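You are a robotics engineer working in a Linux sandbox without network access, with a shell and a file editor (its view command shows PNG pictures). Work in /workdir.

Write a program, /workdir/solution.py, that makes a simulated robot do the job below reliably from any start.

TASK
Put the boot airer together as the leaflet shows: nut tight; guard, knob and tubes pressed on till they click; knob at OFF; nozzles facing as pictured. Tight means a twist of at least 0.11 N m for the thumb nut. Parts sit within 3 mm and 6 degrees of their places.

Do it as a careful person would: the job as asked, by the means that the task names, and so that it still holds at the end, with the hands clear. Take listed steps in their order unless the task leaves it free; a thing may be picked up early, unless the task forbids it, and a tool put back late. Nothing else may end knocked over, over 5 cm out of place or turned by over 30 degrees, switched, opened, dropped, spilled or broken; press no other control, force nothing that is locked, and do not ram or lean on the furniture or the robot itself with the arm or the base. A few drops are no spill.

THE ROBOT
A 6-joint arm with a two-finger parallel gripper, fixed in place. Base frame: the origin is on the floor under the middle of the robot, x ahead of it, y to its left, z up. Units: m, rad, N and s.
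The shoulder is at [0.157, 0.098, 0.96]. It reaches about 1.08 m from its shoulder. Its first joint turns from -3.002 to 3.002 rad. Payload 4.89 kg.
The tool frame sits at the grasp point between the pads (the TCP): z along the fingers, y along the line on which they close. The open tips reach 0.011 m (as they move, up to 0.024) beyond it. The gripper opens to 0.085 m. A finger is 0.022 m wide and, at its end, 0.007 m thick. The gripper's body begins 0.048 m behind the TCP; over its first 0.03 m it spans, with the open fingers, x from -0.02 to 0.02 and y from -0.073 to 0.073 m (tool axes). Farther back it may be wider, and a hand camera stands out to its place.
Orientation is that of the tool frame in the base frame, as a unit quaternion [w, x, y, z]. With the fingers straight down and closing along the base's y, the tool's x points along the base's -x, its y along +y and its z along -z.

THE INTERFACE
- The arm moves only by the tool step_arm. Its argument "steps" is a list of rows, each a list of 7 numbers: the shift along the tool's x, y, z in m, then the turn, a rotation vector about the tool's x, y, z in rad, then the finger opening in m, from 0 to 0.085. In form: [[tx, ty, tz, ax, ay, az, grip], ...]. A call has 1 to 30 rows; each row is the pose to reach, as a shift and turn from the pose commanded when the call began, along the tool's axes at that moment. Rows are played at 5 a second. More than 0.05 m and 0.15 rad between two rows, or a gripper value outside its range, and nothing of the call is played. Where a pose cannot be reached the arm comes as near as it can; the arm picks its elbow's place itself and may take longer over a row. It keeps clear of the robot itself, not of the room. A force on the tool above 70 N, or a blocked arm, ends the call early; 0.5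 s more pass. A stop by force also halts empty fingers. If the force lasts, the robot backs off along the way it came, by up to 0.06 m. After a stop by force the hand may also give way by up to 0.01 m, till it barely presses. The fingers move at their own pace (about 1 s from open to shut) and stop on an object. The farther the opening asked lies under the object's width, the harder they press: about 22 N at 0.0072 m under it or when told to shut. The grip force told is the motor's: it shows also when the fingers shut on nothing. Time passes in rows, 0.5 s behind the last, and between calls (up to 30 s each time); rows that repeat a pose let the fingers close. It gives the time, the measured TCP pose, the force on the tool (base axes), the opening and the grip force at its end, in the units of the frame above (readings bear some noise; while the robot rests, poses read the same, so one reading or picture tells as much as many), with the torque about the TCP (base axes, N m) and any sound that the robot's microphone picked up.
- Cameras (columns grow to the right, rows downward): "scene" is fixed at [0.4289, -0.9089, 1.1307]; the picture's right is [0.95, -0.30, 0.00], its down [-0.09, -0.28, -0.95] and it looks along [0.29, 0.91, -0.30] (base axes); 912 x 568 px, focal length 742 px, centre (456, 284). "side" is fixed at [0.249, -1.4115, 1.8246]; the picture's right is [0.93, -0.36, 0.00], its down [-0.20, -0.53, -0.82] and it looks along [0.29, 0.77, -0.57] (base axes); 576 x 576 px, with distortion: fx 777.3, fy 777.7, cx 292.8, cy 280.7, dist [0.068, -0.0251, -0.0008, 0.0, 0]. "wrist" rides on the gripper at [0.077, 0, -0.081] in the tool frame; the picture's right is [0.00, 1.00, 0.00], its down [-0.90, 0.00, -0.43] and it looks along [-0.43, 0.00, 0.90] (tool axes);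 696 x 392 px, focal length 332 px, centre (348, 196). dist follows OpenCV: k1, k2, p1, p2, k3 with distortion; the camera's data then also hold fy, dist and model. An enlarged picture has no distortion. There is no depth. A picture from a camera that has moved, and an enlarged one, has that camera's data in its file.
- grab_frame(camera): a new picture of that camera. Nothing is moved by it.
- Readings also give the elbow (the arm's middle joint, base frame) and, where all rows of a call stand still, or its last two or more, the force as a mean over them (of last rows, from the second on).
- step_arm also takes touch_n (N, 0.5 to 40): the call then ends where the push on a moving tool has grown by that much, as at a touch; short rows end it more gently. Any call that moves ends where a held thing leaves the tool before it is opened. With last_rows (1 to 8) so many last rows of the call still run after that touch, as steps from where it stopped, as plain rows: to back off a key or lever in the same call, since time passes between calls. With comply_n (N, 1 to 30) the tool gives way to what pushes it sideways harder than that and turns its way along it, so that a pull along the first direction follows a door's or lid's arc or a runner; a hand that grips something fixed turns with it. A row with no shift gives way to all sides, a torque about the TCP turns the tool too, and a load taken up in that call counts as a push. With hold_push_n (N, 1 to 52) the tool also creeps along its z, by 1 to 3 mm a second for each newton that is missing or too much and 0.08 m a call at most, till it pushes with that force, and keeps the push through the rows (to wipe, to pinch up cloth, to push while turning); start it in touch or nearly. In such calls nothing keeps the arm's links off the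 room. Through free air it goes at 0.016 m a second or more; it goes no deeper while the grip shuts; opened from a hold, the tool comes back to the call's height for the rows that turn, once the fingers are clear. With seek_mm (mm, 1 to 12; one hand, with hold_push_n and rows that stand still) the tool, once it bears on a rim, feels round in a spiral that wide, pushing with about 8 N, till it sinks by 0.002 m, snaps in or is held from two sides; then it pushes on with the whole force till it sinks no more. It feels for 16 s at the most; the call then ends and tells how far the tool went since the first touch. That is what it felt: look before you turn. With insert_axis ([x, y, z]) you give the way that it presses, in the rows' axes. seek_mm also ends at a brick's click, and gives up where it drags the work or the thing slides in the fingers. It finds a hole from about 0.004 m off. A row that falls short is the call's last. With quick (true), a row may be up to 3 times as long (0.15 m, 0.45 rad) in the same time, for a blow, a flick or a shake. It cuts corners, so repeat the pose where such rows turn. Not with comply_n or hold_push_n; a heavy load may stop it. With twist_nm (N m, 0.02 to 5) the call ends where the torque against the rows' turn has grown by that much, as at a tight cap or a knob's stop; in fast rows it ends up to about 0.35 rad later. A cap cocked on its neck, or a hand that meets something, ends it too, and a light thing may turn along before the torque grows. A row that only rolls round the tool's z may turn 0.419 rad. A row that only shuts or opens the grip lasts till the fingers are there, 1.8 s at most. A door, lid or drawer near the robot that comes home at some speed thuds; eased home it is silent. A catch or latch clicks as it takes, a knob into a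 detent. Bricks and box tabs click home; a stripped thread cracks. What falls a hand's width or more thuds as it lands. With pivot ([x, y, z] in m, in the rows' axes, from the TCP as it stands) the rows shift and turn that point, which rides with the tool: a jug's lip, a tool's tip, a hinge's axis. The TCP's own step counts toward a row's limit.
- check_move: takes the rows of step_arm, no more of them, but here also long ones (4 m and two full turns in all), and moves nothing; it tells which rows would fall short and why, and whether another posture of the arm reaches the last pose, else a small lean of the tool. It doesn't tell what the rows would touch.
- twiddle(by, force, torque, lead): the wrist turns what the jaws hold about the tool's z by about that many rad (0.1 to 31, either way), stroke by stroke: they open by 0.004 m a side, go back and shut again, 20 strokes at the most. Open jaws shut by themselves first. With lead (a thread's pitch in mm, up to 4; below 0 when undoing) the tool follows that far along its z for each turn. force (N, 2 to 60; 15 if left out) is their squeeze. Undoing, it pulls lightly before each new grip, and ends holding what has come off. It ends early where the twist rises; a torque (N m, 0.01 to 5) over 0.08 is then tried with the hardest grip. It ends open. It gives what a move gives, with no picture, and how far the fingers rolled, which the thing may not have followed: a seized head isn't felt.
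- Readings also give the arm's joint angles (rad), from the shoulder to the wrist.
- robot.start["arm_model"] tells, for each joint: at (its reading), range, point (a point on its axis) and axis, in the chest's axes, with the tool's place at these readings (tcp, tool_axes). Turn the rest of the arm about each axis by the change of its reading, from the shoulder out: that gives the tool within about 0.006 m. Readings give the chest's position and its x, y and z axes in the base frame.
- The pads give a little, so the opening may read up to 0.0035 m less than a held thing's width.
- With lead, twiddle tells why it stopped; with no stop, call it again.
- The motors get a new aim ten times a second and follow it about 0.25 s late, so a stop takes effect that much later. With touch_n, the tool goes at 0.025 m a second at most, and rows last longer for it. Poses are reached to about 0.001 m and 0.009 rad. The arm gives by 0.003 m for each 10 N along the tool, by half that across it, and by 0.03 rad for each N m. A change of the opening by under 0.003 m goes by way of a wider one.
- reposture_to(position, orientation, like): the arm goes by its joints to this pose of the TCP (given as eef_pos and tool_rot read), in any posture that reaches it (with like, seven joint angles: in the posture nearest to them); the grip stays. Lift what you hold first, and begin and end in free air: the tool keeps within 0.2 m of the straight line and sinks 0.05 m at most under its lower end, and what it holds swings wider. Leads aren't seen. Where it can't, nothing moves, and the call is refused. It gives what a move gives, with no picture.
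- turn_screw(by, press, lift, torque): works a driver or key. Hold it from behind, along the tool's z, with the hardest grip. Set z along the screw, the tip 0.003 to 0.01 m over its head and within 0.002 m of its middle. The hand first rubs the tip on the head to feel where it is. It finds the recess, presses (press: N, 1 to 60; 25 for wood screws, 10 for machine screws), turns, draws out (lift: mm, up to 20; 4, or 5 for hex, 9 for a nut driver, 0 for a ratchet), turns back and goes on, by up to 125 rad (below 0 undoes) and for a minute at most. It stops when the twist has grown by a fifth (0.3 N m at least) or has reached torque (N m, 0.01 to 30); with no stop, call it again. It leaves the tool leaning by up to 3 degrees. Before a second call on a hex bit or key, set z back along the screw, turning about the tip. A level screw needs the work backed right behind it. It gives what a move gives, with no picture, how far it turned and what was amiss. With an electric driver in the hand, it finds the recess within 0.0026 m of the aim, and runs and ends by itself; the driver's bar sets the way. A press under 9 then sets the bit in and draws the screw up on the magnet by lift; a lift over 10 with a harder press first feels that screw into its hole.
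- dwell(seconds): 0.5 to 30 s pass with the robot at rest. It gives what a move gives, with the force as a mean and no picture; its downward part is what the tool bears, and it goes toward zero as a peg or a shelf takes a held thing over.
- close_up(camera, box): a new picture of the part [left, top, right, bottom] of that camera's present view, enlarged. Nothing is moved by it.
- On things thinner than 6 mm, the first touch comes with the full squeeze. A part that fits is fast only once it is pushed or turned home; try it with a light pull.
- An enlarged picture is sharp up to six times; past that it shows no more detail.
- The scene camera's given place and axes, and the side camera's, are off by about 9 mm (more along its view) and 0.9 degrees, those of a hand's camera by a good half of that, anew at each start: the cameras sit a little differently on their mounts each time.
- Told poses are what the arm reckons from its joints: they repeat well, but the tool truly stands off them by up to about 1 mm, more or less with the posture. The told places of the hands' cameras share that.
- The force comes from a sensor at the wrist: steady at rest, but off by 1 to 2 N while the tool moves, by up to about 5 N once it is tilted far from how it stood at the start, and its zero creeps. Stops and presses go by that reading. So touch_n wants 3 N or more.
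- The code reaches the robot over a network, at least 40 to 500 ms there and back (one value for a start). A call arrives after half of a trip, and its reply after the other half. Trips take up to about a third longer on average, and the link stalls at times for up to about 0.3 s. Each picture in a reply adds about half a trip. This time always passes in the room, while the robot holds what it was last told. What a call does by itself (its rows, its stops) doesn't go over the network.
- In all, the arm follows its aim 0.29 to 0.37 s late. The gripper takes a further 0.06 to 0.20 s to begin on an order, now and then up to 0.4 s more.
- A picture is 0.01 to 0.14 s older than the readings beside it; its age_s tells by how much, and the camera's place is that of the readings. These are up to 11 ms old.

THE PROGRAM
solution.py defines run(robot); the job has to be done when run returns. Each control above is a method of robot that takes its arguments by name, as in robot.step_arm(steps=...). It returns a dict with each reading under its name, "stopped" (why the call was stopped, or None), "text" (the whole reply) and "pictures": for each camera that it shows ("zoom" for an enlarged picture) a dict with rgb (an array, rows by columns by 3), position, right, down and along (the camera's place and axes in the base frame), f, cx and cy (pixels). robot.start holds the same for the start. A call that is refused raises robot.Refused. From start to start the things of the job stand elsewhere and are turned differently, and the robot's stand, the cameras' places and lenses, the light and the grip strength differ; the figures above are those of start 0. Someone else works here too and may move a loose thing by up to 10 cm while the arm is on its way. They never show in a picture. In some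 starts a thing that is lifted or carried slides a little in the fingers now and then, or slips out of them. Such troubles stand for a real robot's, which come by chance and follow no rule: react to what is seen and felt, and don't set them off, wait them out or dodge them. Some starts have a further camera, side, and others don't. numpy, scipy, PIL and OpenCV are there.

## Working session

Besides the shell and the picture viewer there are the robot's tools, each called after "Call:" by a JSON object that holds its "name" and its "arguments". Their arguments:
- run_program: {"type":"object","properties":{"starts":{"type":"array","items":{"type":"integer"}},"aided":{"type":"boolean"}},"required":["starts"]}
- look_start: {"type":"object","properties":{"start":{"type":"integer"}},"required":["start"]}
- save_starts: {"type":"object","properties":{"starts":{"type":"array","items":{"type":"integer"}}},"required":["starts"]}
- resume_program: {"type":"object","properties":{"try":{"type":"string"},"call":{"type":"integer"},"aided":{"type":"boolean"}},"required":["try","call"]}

Start 0 reads:
clock: 0.0
eef_pos: [0.4782, -0.2257, 1.0814]
tool_rot: [-0.001, -0.001, 1.0, -0.001]
contact_force: [0.0, 0.0, 0.0]
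ft_torque: [0.0, 0.0, 0.0]
gripper_width: 0.0852
grip_force: 0.1
joint angles: [-0.78, -0.073, 0.0, 1.799, 1.726, 1.573, -0.782]
elbow: [0.0429, 0.027, 1.384]
chest position: [-0.0001, 0.0001, 0.9598]
chest axes: [[1.0, 0.0004, 0.0], [-0.0004, 1.0, 0.0], [0.0, 0.0, 1.0]]
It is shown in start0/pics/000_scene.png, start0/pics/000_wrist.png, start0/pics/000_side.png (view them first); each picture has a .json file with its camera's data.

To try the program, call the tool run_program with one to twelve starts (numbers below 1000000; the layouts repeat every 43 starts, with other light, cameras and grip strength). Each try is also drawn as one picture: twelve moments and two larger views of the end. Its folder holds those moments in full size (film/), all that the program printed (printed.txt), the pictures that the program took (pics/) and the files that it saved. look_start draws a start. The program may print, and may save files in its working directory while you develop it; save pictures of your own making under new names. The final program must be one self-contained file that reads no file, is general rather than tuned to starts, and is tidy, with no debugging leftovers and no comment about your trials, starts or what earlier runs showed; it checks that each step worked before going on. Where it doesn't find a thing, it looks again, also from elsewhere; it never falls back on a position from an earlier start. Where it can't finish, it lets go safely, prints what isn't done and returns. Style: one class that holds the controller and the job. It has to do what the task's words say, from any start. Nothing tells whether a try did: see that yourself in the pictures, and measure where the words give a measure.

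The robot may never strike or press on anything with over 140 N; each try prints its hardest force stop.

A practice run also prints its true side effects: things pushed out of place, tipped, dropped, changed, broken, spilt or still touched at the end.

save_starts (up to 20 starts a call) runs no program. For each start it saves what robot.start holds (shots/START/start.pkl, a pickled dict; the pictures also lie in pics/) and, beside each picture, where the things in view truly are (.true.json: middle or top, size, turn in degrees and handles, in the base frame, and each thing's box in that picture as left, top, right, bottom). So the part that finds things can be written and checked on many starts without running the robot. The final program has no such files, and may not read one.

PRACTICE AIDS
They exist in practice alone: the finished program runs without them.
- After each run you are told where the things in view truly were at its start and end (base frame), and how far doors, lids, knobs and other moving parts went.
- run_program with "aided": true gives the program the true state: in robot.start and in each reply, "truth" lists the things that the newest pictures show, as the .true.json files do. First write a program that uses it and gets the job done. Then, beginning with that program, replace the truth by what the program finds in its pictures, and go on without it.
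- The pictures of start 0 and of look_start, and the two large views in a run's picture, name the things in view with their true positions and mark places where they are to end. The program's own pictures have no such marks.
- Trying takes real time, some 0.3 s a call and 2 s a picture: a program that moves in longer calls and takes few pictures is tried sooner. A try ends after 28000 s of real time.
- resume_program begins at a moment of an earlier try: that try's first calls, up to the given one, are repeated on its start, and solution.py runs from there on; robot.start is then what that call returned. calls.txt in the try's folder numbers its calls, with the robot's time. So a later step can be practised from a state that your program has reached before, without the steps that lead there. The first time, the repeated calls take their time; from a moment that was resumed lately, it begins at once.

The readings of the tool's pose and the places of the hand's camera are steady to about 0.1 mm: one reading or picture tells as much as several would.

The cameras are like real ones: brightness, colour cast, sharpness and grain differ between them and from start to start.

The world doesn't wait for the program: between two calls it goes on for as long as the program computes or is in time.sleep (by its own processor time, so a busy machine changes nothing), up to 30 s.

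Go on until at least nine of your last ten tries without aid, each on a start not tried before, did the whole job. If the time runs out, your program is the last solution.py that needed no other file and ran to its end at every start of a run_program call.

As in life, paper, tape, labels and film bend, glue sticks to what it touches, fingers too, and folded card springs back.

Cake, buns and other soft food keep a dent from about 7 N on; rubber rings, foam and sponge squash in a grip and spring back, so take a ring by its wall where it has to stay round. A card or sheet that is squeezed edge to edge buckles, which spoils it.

```bash
cd /workdir; ls -laR . | head -50; cat start0/pics/*.json; nproc; free -g
```

```text
.:
total 16
drwxr-xr-x  4 agent agent 4096 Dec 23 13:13 .
drwxr-xr-x 22 root  root  4096 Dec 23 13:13 ..
drwxr-xr-x  2 agent agent 4096 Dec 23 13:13 pics
drwxr-xr-x  3 agent agent 4096 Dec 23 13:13 start0

./pics:
total 8
drwxr-xr-x 2 agent agent 4096 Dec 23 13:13 .
drwxr-xr-x 4 agent agent 4096 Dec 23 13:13 ..

./start0:
total 12
drwxr-xr-x 3 agent agent 4096 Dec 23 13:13 .
drwxr-xr-x 4 agent agent 4096 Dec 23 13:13 ..
drwxr-xr-x 2 agent agent 4096 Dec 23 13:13 pics

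./start0/pics:
total 1524
drwxr-xr-x 2 agent agent   4096 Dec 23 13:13 .
drwxr-xr-x 3 agent agent   4096 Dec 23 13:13 ..
-rw-r--r-- 1 agent agent    199 Jan  1  1970 000_scene.json
-rw-r--r-- 1 agent agent 600449 Jan  1  1970 000_scene.png
-rw-r--r-- 1 agent agent    273 Jan  1  1970 000_side.json
-rw-r--r-- 1 agent agent 551376 Jan  1  1970 000_side.png
-rw-r--r-- 1 agent agent    196 Jan  1  1970 000_wrist.json
-rw-r--r-- 1 agent agent 384637 Jan  1  1970 000_wrist.png
{"position": [0.4289, -0.9089, 1.1307], "right": [0.9535, -0.3014, 0.0], "down": [-0.0896, -0.2834, -0.9548], "along": [0.2878, 0.9104, -0.2972], "f": 741.6, "cx": 456.0, "cy": 284.0, "age_s": 0.023}{"position": [0.249, -1.4115, 1.8246], "right": [0.9342, -0.3568, 0.0], "down": [-0.2024, -0.5299, -0.8236], "along": [0.2939, 0.7694, -0.5672], "f": 777.3, "cx": 292.8, "cy": 280.7, "fy": 777.7, "dist": [0.068, -0.0251, -0.0008, 0.0, 0], "model": "radial", "age_s": 0.041}{"position": [0.4025, -0.2263, 1.162], "right": [-0.0025, 1.0, -0.0003], "down": [0.9024, 0.0024, 0.4309], "along": [0.4309, 0.0007, -0.9024], "f": 332.4, "cx": 348.0, "cy": 196.0, "age_s": 0.041}2
               total        used        free      shared  buff/cache   available
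Mem:               3           0           3           0           0           3
Swap:              0           0           0
```

View /workdir/start0/pics/000_scene.png

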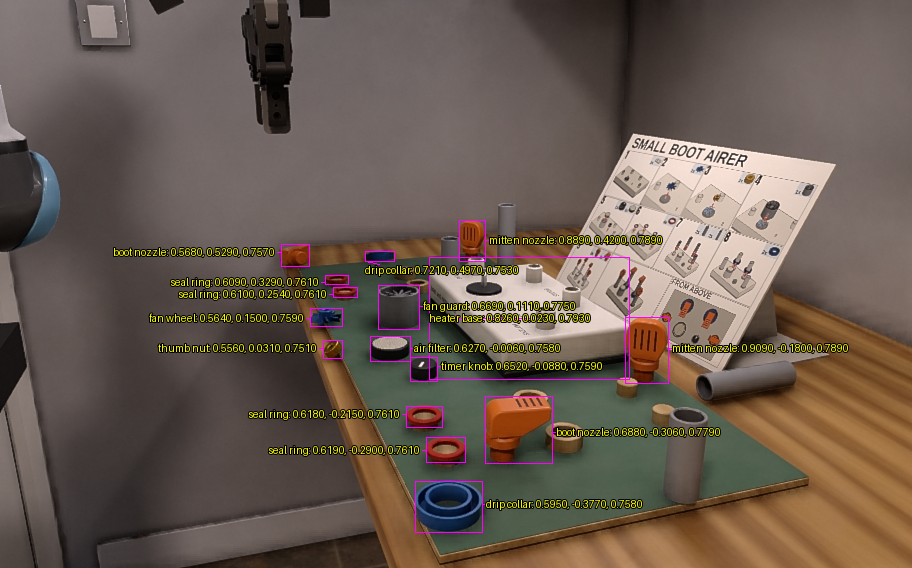

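View /workdir/start0/pics/000_wrist.png

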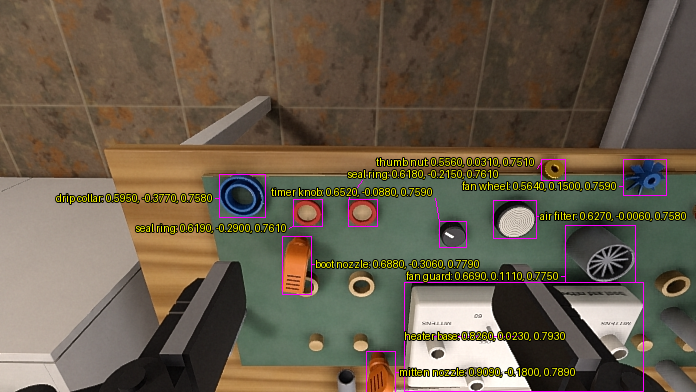

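View /workdir/start0/pics/000_side.png

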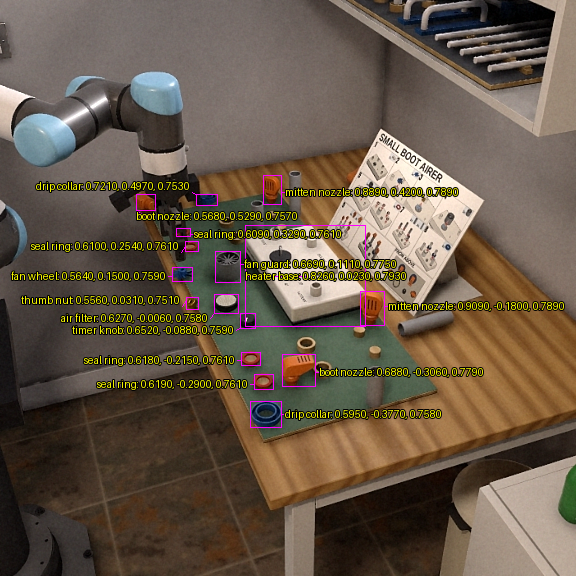

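```bash
cd /workdir; cat > solution.py <<'E'
import numpy as np
def run(robot):
    s=robot.start
    for k,v in s.items():
        if k!='pictures': print(k, v)
    r=robot.close_up(camera='scene', box=[540,120,850,380])
    print(r['text'])
    print({k:(v if k!='rgb' else v.shape) for k,v in r['pictures']['zoom'].items()})
    r=robot.close_up(camera='scene', box=[590,140,740,240])
    r=robot.close_up(camera='scene', box=[680,160,830,260])
    r=robot.close_up(camera='scene', box=[560,190,710,290])
    r=robot.close_up(camera='scene', box=[650,210,800,310])
    r=robot.close_up(camera='scene', box=[630,270,780,370])
    r=robot.close_up(camera='scene', box=[540,240,690,340])
    print(dir(robot))
E
```

```text
(no output)
```

Call:
{"name": "run_program", "arguments": {"starts": [0], "aided": true}}

```text
start 0: the program ran to its end; ended at 1 s after 7 calls; force stops 0; side effects: none; picture: runs/001_start0/film.png
truly, at the start (base frame, m): heater base middle [0.826, 0.023, 0.793], turned -89.0 degrees; fan wheel middle [0.564, 0.15, 0.759], turned -130.0 degrees; air filter middle [0.627, -0.006, 0.758], turned 90.0 degrees; seal ring middle [0.609, 0.329, 0.761], turned -89.0 degrees; boot nozzle middle [0.568, 0.529, 0.757], turned -64.0 degrees; drip collar middle [0.721, 0.497, 0.753], turned -86.0 degrees; seal ring middle [0.619, -0.29, 0.761], turned -89.0 degrees; boot nozzle middle [0.688, -0.306, 0.779], turned 81.0 degrees; drip collar middle [0.595, -0.377, 0.758], turned 68.0 degrees; seal ring middle [0.61, 0.254, 0.761], turned -89.0 degrees; mitten nozzle middle [0.889, 0.42, 0.789], turned -51.0 degrees; seal ring middle [0.618, -0.215, 0.761], turned -89.0 degrees; mitten nozzle middle [0.909, -0.18, 0.789], turned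 -42.0 degrees; thumb nut middle [0.556, 0.031, 0.751], turned 95.0 degrees; fan guard middle [0.669, 0.111, 0.775], turned 35.0 degrees; timer knob middle [0.652, -0.088, 0.759], turned 149.0 degrees
truly, at the end (base frame, m): heater base middle [0.826, 0.023, 0.793], turned -89.0 degrees; fan wheel middle [0.564, 0.15, 0.759], turned -130.0 degrees; air filter middle [0.627, -0.006, 0.758], turned 90.0 degrees; seal ring middle [0.609, 0.329, 0.761], turned -89.0 degrees; boot nozzle middle [0.568, 0.529, 0.757], turned -64.0 degrees; drip collar middle [0.721, 0.497, 0.753], turned -86.0 degrees; seal ring middle [0.619, -0.29, 0.761], turned -89.0 degrees; boot nozzle middle [0.688, -0.306, 0.779], turned 81.0 degrees; drip collar middle [0.595, -0.377, 0.758], turned 68.0 degrees; seal ring middle [0.61, 0.254, 0.761], turned -89.0 degrees; mitten nozzle middle [0.889, 0.42, 0.789], turned -51.0 degrees; seal ring middle [0.618, -0.215, 0.761], turned -89.0 degrees; mitten nozzle middle [0.909, -0.18, 0.789], turned -42.0 degrees; thumb nut middle [0.556, 0.031, 0.751], turned 95.0 degrees; fan guard middle [0.669, 0.111, 0.775], turned 35.0 degrees; timer knob middle [0.652, -0.088, 0.759], turned 149.0 degrees
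ing', 'centre': [0.61, 0.254, 0.761], 'size': [0.039, 0.039, 0.006], 'yaw': -89.0, 'tilt': 0, 'foot_top_z': [0.758, 0.764]}, {'name': 'mitten nozzle', 'centre': [0.889, 0.42, 0.789], 'size': [0.051, 0.035, 0.078], 'yaw': -51.0, 'tilt': 0, 'foot_top_z': [0.75, 0.828]}, {'name': 'seal ring', 'centre': [0.618, -0.215, 0.761], 'size': [0.039, 0.039, 0.006], 'yaw': -89.0, 'tilt': 0, 'foot_top_z': [0.758, 0.764]}, {'name': 'mitten nozzle', 'centre': [0.909, -0.18, 0.789], 'size': [0.051, 0.035, 0.078], 'yaw': -42.0, 'tilt': 0, 'foot_top_z': [0.75, 0.828]}, {'name': 'thumb nut', 'centre': [0.556, 0.031, 0.751], 'size': [0.025, 0.025, 0.011], 'yaw': 95.0, 'tilt': 35, 'foot_top_z': [0.739, 0.764]}, {'name': 'fan guard', 'centre': [0.669, 0.111, 0.775], 'size': [0.06, 0.06, 0.05], 'yaw': 35.0, 'tilt': 0, 'foot_top_z': [0.75, 0.8]}, {'name': 'timer knob', 'centre': [0.652, -0.088, 0.759], 'size': [0.034, 0.034, 0.018], 'yaw': 149.0, 'tilt': 0, 'foot_top_z': [0.75, 0.768]}]
arm_model {'at': [-0.78051, -0.0733, 0.0, 1.79926, 1.72596, 1.57219, -0.78138], 'range': [[-2.96706, 2.96706], [-1.65806, 1.95477], [0.0, 0.0], [0.03491, 2.86234], [-1.15192, 4.76475], [-2.96706, 2.96706], [-3.05433, 3.05433]], 'point': [[0.06, 0.0, 0.0], [0.1571, 0.0981, 0.0], [0.1571, 0.0981, 0.0], [0.0428, 0.0269, 0.4239], [0.318, -0.2456, 0.3633], [0.4074, -0.1554, 0.3633], [0.4783, -0.2259, 0.2633]], 'axis': [[0.0, 0.0, 1.0], [0.7036, 0.7106, 0.0], [0.0, 0.0, 0.0], [0.7036, 0.7106, 0.0], [-0.7036, -0.7106, 0.0], [-0.7106, 0.7036, -0.0001], [-0.001, -0.0011, -1.0]], 'slides': [False, False, False, False, False, False, False], 'tcp': [0.4782, -0.226, 0.1213], 'tool_axes': [[-1.0, -0.0008, 0.001], [-0.0008, 1.0, -0.0011], [-0.001, -0.0011, -1.0]]}
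2.18 times; it has an f, cx and cy of its own
{'position': array([ 0.4289, -0.9089,  1.1307]), 'right': array([ 0.9535, -0.3014,  0.    ]), 'down': array([-0.0896, -0.2834, -0.9548]), 'along': array([ 0.2878,  0.9104, -0.2972]), 'f': 1620.2, 'cx': -66.1, 'cy': 358.3, 'age_s': 0.023, 'rgb': (568, 912, 3)}
['Refused', '__class__', '__delattr__', '__dict__', '__dir__', '__doc__', '__eq__', '__firstlineno__', '__format__', '__ge__', '__getattr__', '__getattribute__', '__getstate__', '__gt__', '__hash__', '__init__', '__init_subclass__', '__le__', '__lt__', '__module__', '__ne__', '__new__', '__reduce__', '__reduce_ex__', '__repr__', '__setattr__', '__sizeof__', '__static_attributes__', '__str__', '__subclasshook__', '__weakref__', '_answer', '_n', 'start']
```

Call:
{"name": "save_starts", "arguments": {"starts": [0,1,2,3,4,5,6,7,8,9,10,11,12,13,14,15,16,17,18,19]}}

```text
shots/0: start.pkl, pics/000_scene.true.json, pics/000_wrist.true.json, pics/000_side.true.json
shots/1: start.pkl, pics/000_scene.true.json, pics/000_wrist.true.json, pics/000_side.true.json
shots/2: start.pkl, pics/000_scene.true.json, pics/000_wrist.true.json, pics/000_side.true.json
shots/3: start.pkl, pics/000_scene.true.json, pics/000_wrist.true.json, pics/000_side.true.json
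shots/4: start.pkl, pics/000_scene.true.json, pics/000_wrist.true.json, pics/000_side.true.json
shots/5: start.pkl, pics/000_scene.true.json, pics/000_wrist.true.json, pics/000_side.true.json
shots/6: start.pkl, pics/000_scene.true.json, pics/000_wrist.true.json, pics/000_side.true.json
shots/7: start.pkl, pics/000_scene.true.json, pics/000_wrist.true.json, pics/000_side.true.json
shots/8: start.pkl, pics/000_scene.true.json, pics/000_wrist.true.json, pics/000_side.true.json
shots/9: start.pkl, pics/000_scene.true.json, pics/000_wrist.true.json, pics/000_side.true.json
shots/10: start.pkl, pics/000_scene.true.json, pics/000_wrist.true.json, pics/000_side.true.json
shots/11: start.pkl, pics/000_scene.true.json, pics/000_wrist.true.json, pics/000_side.true.json
shots/12: start.pkl, pics/000_scene.true.json, pics/000_wrist.true.json, pics/000_side.true.json
shots/13: start.pkl, pics/000_scene.true.json, pics/000_wrist.true.json, pics/000_side.true.json
shots/14: start.pkl, pics/000_scene.true.json, pics/000_wrist.true.json, pics/000_side.true.json
shots/15: start.pkl, pics/000_scene.true.json, pics/000_wrist.true.json, pics/000_side.true.json
shots/16: start.pkl, pics/000_scene.true.json, pics/000_wrist.true.json, pics/000_side.true.json
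shots/17: start.pkl, pics/000_scene.true.json, pics/000_wrist.true.json, pics/000_side.true.json
shots/18: start.pkl, pics/000_scene.true.json, pics/000_wrist.true.json, pics/000_side.true.json
shots/19: start.pkl, pics/000_scene.true.json, pics/000_wrist.true.json, pics/000_side.true.json
```

```bash
cd /workdir; ls -R runs/001_start0 shots/0; cat runs/001_start0/printed.txt; cat runs/001_start0/calls.txt; cat shots/0/pics/000_scene.true.json
```

```text
runs/001_start0:
calls.txt
film
film.png
pics
printed.txt
solution.py

runs/001_start0/film:
00_0s.png
01_0s.png
02_0s.png
03_0s.png
04_0s.png
05_0s.png
06_1s.png
07_1s.png
08_1s.png
09_1s.png
10_1s.png
11_1s.png

runs/001_start0/pics:
000_scene.json
000_scene.png
000_side.json
000_side.png
000_wrist.json
000_wrist.png
001_zoom.json
001_zoom.png
002_zoom.json
002_zoom.png
003_zoom.json
003_zoom.png
004_zoom.json
004_zoom.png
005_zoom.json
005_zoom.png
006_zoom.json
006_zoom.png
007_zoom.json
007_zoom.png

shots/0:
pics
start.pkl

shots/0/pics:
000_scene.json
000_scene.png
000_scene.true.json
000_side.json
000_side.png
000_side.true.json
000_wrist.json
000_wrist.png
000_wrist.true.json
stopped None
text clock: 0.0
eef_pos: [0.4782, -0.2257, 1.0814]
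tool_rot: [-0.001, -0.001, 1.0, -0.001]
contact_force: [0.0, 0.0, 0.0]
ft_torque: [0.0, 0.0, 0.0]
gripper_width: 0.0852
grip_force: 0.1
joint angles: [-0.78, -0.073, 0.0, 1.799, 1.726, 1.573, -0.782]
elbow: [0.0429, 0.027, 1.384]
chest position: [-0.0001, 0.0001, 0.9598]
chest axes: [[1.0, 0.0004, 0.0], [-0.0004, 1.0, 0.0], [0.0, 0.0, 1.0]]
clock 0.0
eef_pos [0.4782, -0.2257, 1.0814]
tool_rot [-0.001, -0.001, 1.0, -0.001]
contact_force [0.0, 0.0, 0.0]
ft_torque [0.0, 0.0, 0.0]
gripper_width 0.0852
grip_force 0.1
joint angles [-0.78, -0.073, 0.0, 1.799, 1.726, 1.573, -0.782]
elbow [0.0429, 0.027, 1.384]
chest position [-0.0001, 0.0001, 0.9598]
chest axes [[1.0, 0.0004, 0.0], [-0.0004, 1.0, 0.0], [0.0, 0.0, 1.0]]
truth [{'name': 'heater base', 'centre': [0.826, 0.023, 0.793], 'size': [0.32, 0.18, 0.086], 'yaw': -89.0, 'tilt': 0, 'foot_top_z': [0.75, 0.836]}, {'name': 'fan wheel', 'centre': [0.564, 0.15, 0.759], 'size': [0.048, 0.048, 0.018], 'yaw': -130.0, 'tilt': 0, 'foot_top_z': [0.75, 0.768]}, {'name': 'air filter', 'centre': [0.627, -0.006, 0.758], 'size': [0.052, 0.052, 0.016], 'yaw': 90.0, 'tilt': 0, 'foot_top_z': [0.75, 0.766]}, {'name': 'seal ring', 'centre': [0.609, 0.329, 0.761], 'size': [0.039, 0.039, 0.006], 'yaw': -89.0, 'tilt': 0, 'foot_top_z': [0.758, 0.764]}, {'name': 'boot nozzle', 'centre': [0.568, 0.529, 0.757], 'size': [0.035, 0.062, 0.058], 'yaw': -64.0, 'tilt': 94, 'foot_top_z': [0.738, 0.777]}, {'name': 'drip collar', 'centre': [0.721, 0.497, 0.753], 'size': [0.059, 0.059, 0.016], 'yaw': -86.0, 'tilt': 11, 'foot_top_z': [0.739, 0.767]}, {'name': 'seal ring', 'centre': [0.619, -0.29, 0.761], 'size': [0.039, 0.039, 0.006], 'yaw': -89.0, 'tilt': 0, 'foot_top_z': [0.758, 0.764]}, {'name': 'boot nozzle', 'centre': [0.688, -0.306, 0.779], 'size': [0.035, 0.062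, 0.058], 'yaw': 81.0, 'tilt': 0, 'foot_top_z': [0.75, 0.808]}, {'name': 'drip collar', 'centre': [0.595, -0.377, 0.758], 'size': [0.059, 0.059, 0.016], 'yaw': 68.0, 'tilt': 0, 'foot_top_z': [0.75, 0.766]}, {'name': 'seal ring', 'centre': [0.61, 0.254, 0.761], 'size': [0.039, 0.039, 0.006], 'yaw': -89.0, 'tilt': 0, 'foot_top_z': [0.758, 0.764]}, {'name': 'mitten nozzle', 'centre': [0.889, 0.42, 0.789], 'size': [0.051, 0.035, 0.078], 'yaw': -51.0, 'tilt': 0, 'foot_top_z': [0.75, 0.828]}, {'name': 'seal ring', 'centre': [0.618, -0.215, 0.761], 'size': [0.039, 0.039, 0.006], 'yaw': -89.0, 'tilt': 0, 'foot_top_z': [0.758, 0.764]}, {'name': 'mitten nozzle', 'centre': [0.909, -0.18, 0.789], 'size': [0.051, 0.035, 0.078], 'yaw': -42.0, 'tilt': 0, 'foot_top_z': [0.75, 0.828]}, {'name': 'thumb nut', 'centre': [0.556, 0.031, 0.751], 'size': [0.025, 0.025, 0.011], 'yaw': 95.0, 'tilt': 35, 'foot_top_z': [0.739, 0.764]}, {'name': 'fan guard', 'centre': [0.669, 0.111, 0.775], 'size': [0.06, 0.06, 0.05], 'yaw': 35.0, 'tilt': 0, 'foot_top_z': [0.75, 0.8]}, {'name': 'timer knob', 'centre': [0.652, -0.088, 0.759], 'size': [0.034, 0.034, 0.018], 'yaw': 149.0, 'tilt': 0, 'foot_top_z': [0.75, 0.768]}]
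arm_model {'at': [-0.78051, -0.0733, 0.0, 1.79926, 1.72596, 1.57219, -0.78138], 'range': [[-2.96706, 2.96706], [-1.65806, 1.95477], [0.0, 0.0], [0.03491, 2.86234], [-1.15192, 4.76475], [-2.96706, 2.96706], [-3.05433, 3.05433]], 'point': [[0.06, 0.0, 0.0], [0.1571, 0.0981, 0.0], [0.1571, 0.0981, 0.0], [0.0428, 0.0269, 0.4239], [0.318, -0.2456, 0.3633], [0.4074, -0.1554, 0.3633], [0.4783, -0.2259, 0.2633]], 'axis': [[0.0, 0.0, 1.0], [0.7036, 0.7106, 0.0], [0.0, 0.0, 0.0], [0.7036, 0.7106, 0.0], [-0.7036, -0.7106, 0.0], [-0.7106, 0.7036, -0.0001], [-0.001, -0.0011, -1.0]], 'slides': [False, False, False, False, False, False, False], 'tcp': [0.4782, -0.226, 0.1213], 'tool_axes': [[-1.0, -0.0008, 0.001], [-0.0008, 1.0, -0.0011], [-0.001, -0.0011, -1.0]]}
2.18 times; it has an f, cx and cy of its own
{'position': array([ 0.4289, -0.9089,  1.1307]), 'right': array([ 0.9535, -0.3014,  0.    ]), 'down': array([-0.0896, -0.2834, -0.9548]), 'along': array([ 0.2878,  0.9104, -0.2972]), 'f': 1620.2, 'cx': -66.1, 'cy': 358.3, 'age_s': 0.023, 'rgb': (568, 912, 3)}
['Refused', '__class__', '__delattr__', '__dict__', '__dir__', '__doc__', '__eq__', '__firstlineno__', '__format__', '__ge__', '__getattr__', '__getattribute__', '__getstate__', '__gt__', '__hash__', '__init__', '__init_subclass__', '__le__', '__lt__', '__module__', '__ne__', '__new__', '__reduce__', '__reduce_ex__', '__repr__', '__setattr__', '__sizeof__', '__static_attributes__', '__str__', '__subclasshook__', '__weakref__', '_answer', '_n', 'start']
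1 0.1 s close_up
2 0.3 s close_up
3 0.4 s close_up
4 0.5 s close_up
5 0.7 s close_up
6 0.8 s close_up
7 0.9 s close_up
{"time_s": 0.0, "things": [{"name": "heater base", "centre": [0.826, 0.023, 0.793], "size": [0.32, 0.18, 0.086], "yaw": -89.0, "tilt": 0, "foot_top_z": [0.75, 0.836], "box": [429, 257, 629, 379]}, {"name": "fan wheel", "centre": [0.564, 0.15, 0.759], "size": [0.048, 0.048, 0.018], "yaw": -130.0, "tilt": 0, "foot_top_z": [0.75, 0.768], "box": [310, 308, 342, 326]}, {"name": "air filter", "centre": [0.627, -0.006, 0.758], "size": [0.052, 0.052, 0.016], "yaw": 90.0, "tilt": 0, "foot_top_z": [0.75, 0.766], "box": [370, 336, 410, 361]}, {"name": "seal ring", "centre": [0.609, 0.329, 0.761], "size": [0.039, 0.039, 0.006], "yaw": -89.0, "tilt": 0, "foot_top_z": [0.758, 0.764], "box": [325, 275, 348, 284]}, {"name": "boot nozzle", "centre": [0.568, 0.529, 0.757], "size": [0.035, 0.062, 0.058], "yaw": -64.0, "tilt": 94, "foot_top_z": [0.738, 0.777], "box": [281, 244, 309, 266]}, {"name": "drip collar", "centre": [0.721, 0.497, 0.753], "size": [0.059, 0.059, 0.016], "yaw": -86.0, "tilt": 11, "foot_top_z": [0.739, 0.767], "box": [365, 251, 394, 261]}, {"name": "seal ring", "centre": [0.619, -0.29, 0.761], "size": [0.039, 0.039, 0.006], "yaw": -89.0, "tilt": 0, "foot_top_z": [0.758, 0.764], "box": [426, 437, 465, 462]}, {"name": "boot nozzle", "centre": [0.688, -0.306, 0.779], "size": [0.035, 0.062, 0.058], "yaw": 81.0, "tilt": 0, "foot_top_z": [0.75, 0.808], "box": [485, 396, 552, 463]}, {"name": "drip collar", "centre": [0.595, -0.377, 0.758], "size": [0.059, 0.059, 0.016], "yaw": 68.0, "tilt": 0, "foot_top_z": [0.75, 0.766], "box": [415, 481, 482, 532]}, {"name": "seal ring", "centre": [0.61, 0.254, 0.761], "size": [0.039, 0.039, 0.006], "yaw": -89.0, "tilt": 0,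 "foot_top_z": [0.758, 0.764], "box": [333, 287, 357, 297]}, {"name": "mitten nozzle", "centre": [0.889, 0.42, 0.789], "size": [0.051, 0.035, 0.078], "yaw": -51.0, "tilt": 0, "foot_top_z": [0.75, 0.828], "box": [459, 220, 485, 261]}, {"name": "seal ring", "centre": [0.618, -0.215, 0.761], "size": [0.039, 0.039, 0.006], "yaw": -89.0, "tilt": 0, "foot_top_z": [0.758, 0.764], "box": [406, 406, 442, 427]}, {"name": "mitten nozzle", "centre": [0.909, -0.18, 0.789], "size": [0.051, 0.035, 0.078], "yaw": -42.0, "tilt": 0, "foot_top_z": [0.75, 0.828], "box": [625, 317, 668, 383]}, {"name": "thumb nut", "centre": [0.556, 0.031, 0.751], "size": [0.025, 0.025, 0.011], "yaw": 95.0, "tilt": 35, "foot_top_z": [0.739, 0.764], "box": [323, 340, 342, 358]}, {"name": "fan guard", "centre": [0.669, 0.111, 0.775], "size": [0.06, 0.06, 0.05], "yaw": 35.0, "tilt": 0, "foot_top_z": [0.75, 0.8], "box": [378, 285, 419, 329]}, {"name": "timer knob", "centre": [0.652, -0.088, 0.759], "size": [0.034, 0.034, 0.018], "yaw": 149.0, "tilt": 0, "foot_top_z": [0.75, 0.768], "box": [410, 357, 437, 381]}]}
```

View /workdir/runs/001_start0/film.png

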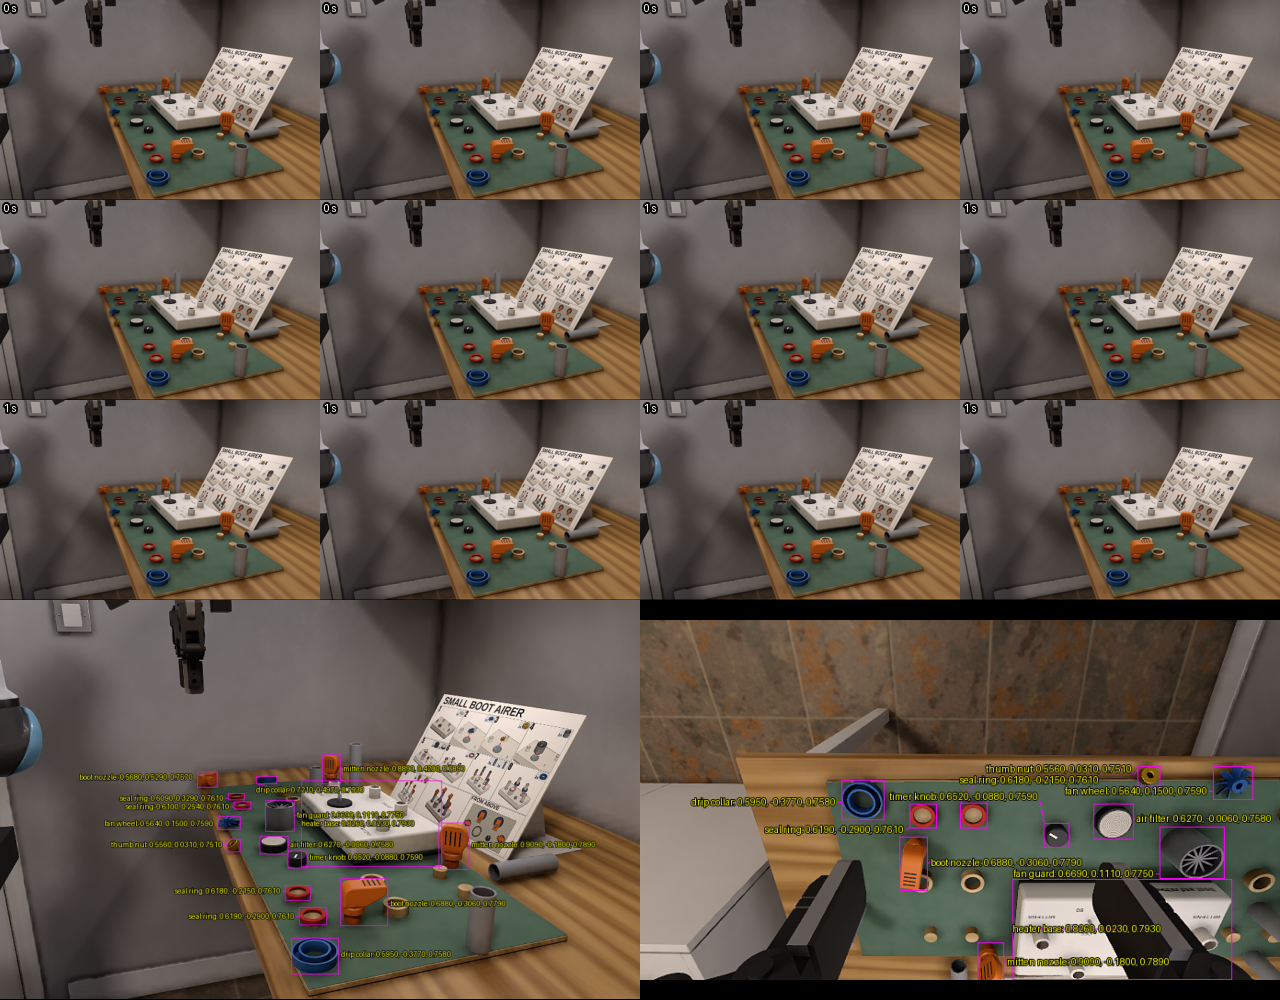

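View /workdir/runs/001_start0/pics/001_zoom.png

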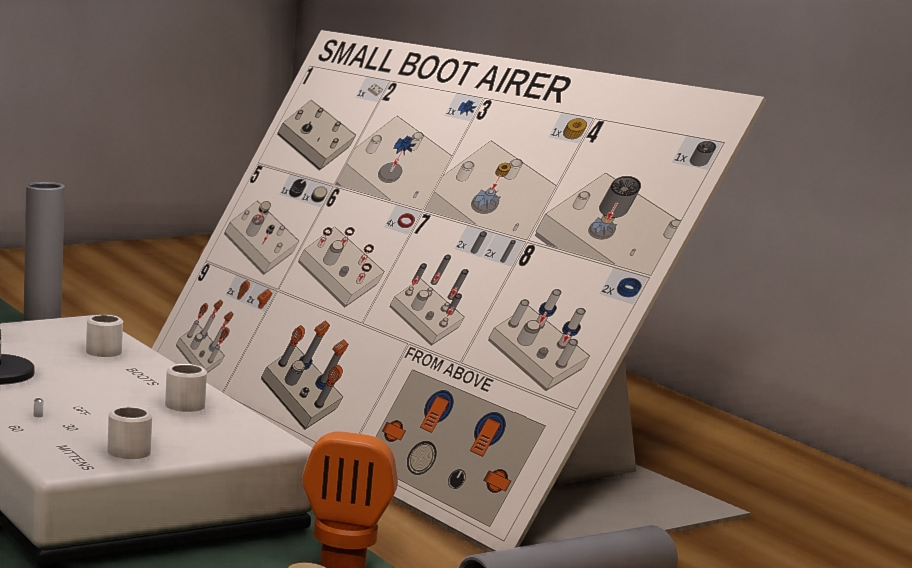

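```bash
cd /workdir; python -c "
from PIL import Image
for k in range(0,20,6):
    ims=[Image.open(f'shots/{i}/pics/000_scene.png') for i in range(k,min(20,k+6))]
    print([i.size for i in ims])
    W=Image.new('RGB',(912*2,568*3))
    for j,im in enumerate(ims): W.paste(im,((j%2)*912,(j//2)*568))
    W.save(f'/tmp/m{k}.png')
"; python -c "import cv2,scipy,numpy,sys;print(cv2.__version__,scipy.__version__,numpy.__version__,sys.version)"; pip list 2>/dev/null; which gcc g++
```

```text
[(912, 568), (912, 568), (912, 568), (912, 568), (912, 568), (912, 568)]
[(912, 568), (912, 568), (912, 568), (912, 568), (912, 568), (912, 568)]
[(912, 568), (912, 568), (912, 568), (912, 568), (912, 568), (912, 568)]
[(912, 568), (912, 568)]
4.12.0 1.16.1 2.3.5 3.13.15 (main, Aug  5 2026, 12:25:43) [GCC 15.3.0]which: no gcc in (/usr/local/sbin:/usr/local/bin:/usr/sbin:/usr/bin:/sbin:/bin)
which: no g++ in (/usr/local/sbin:/usr/local/bin:/usr/sbin:/usr/bin:/sbin:/bin)
```

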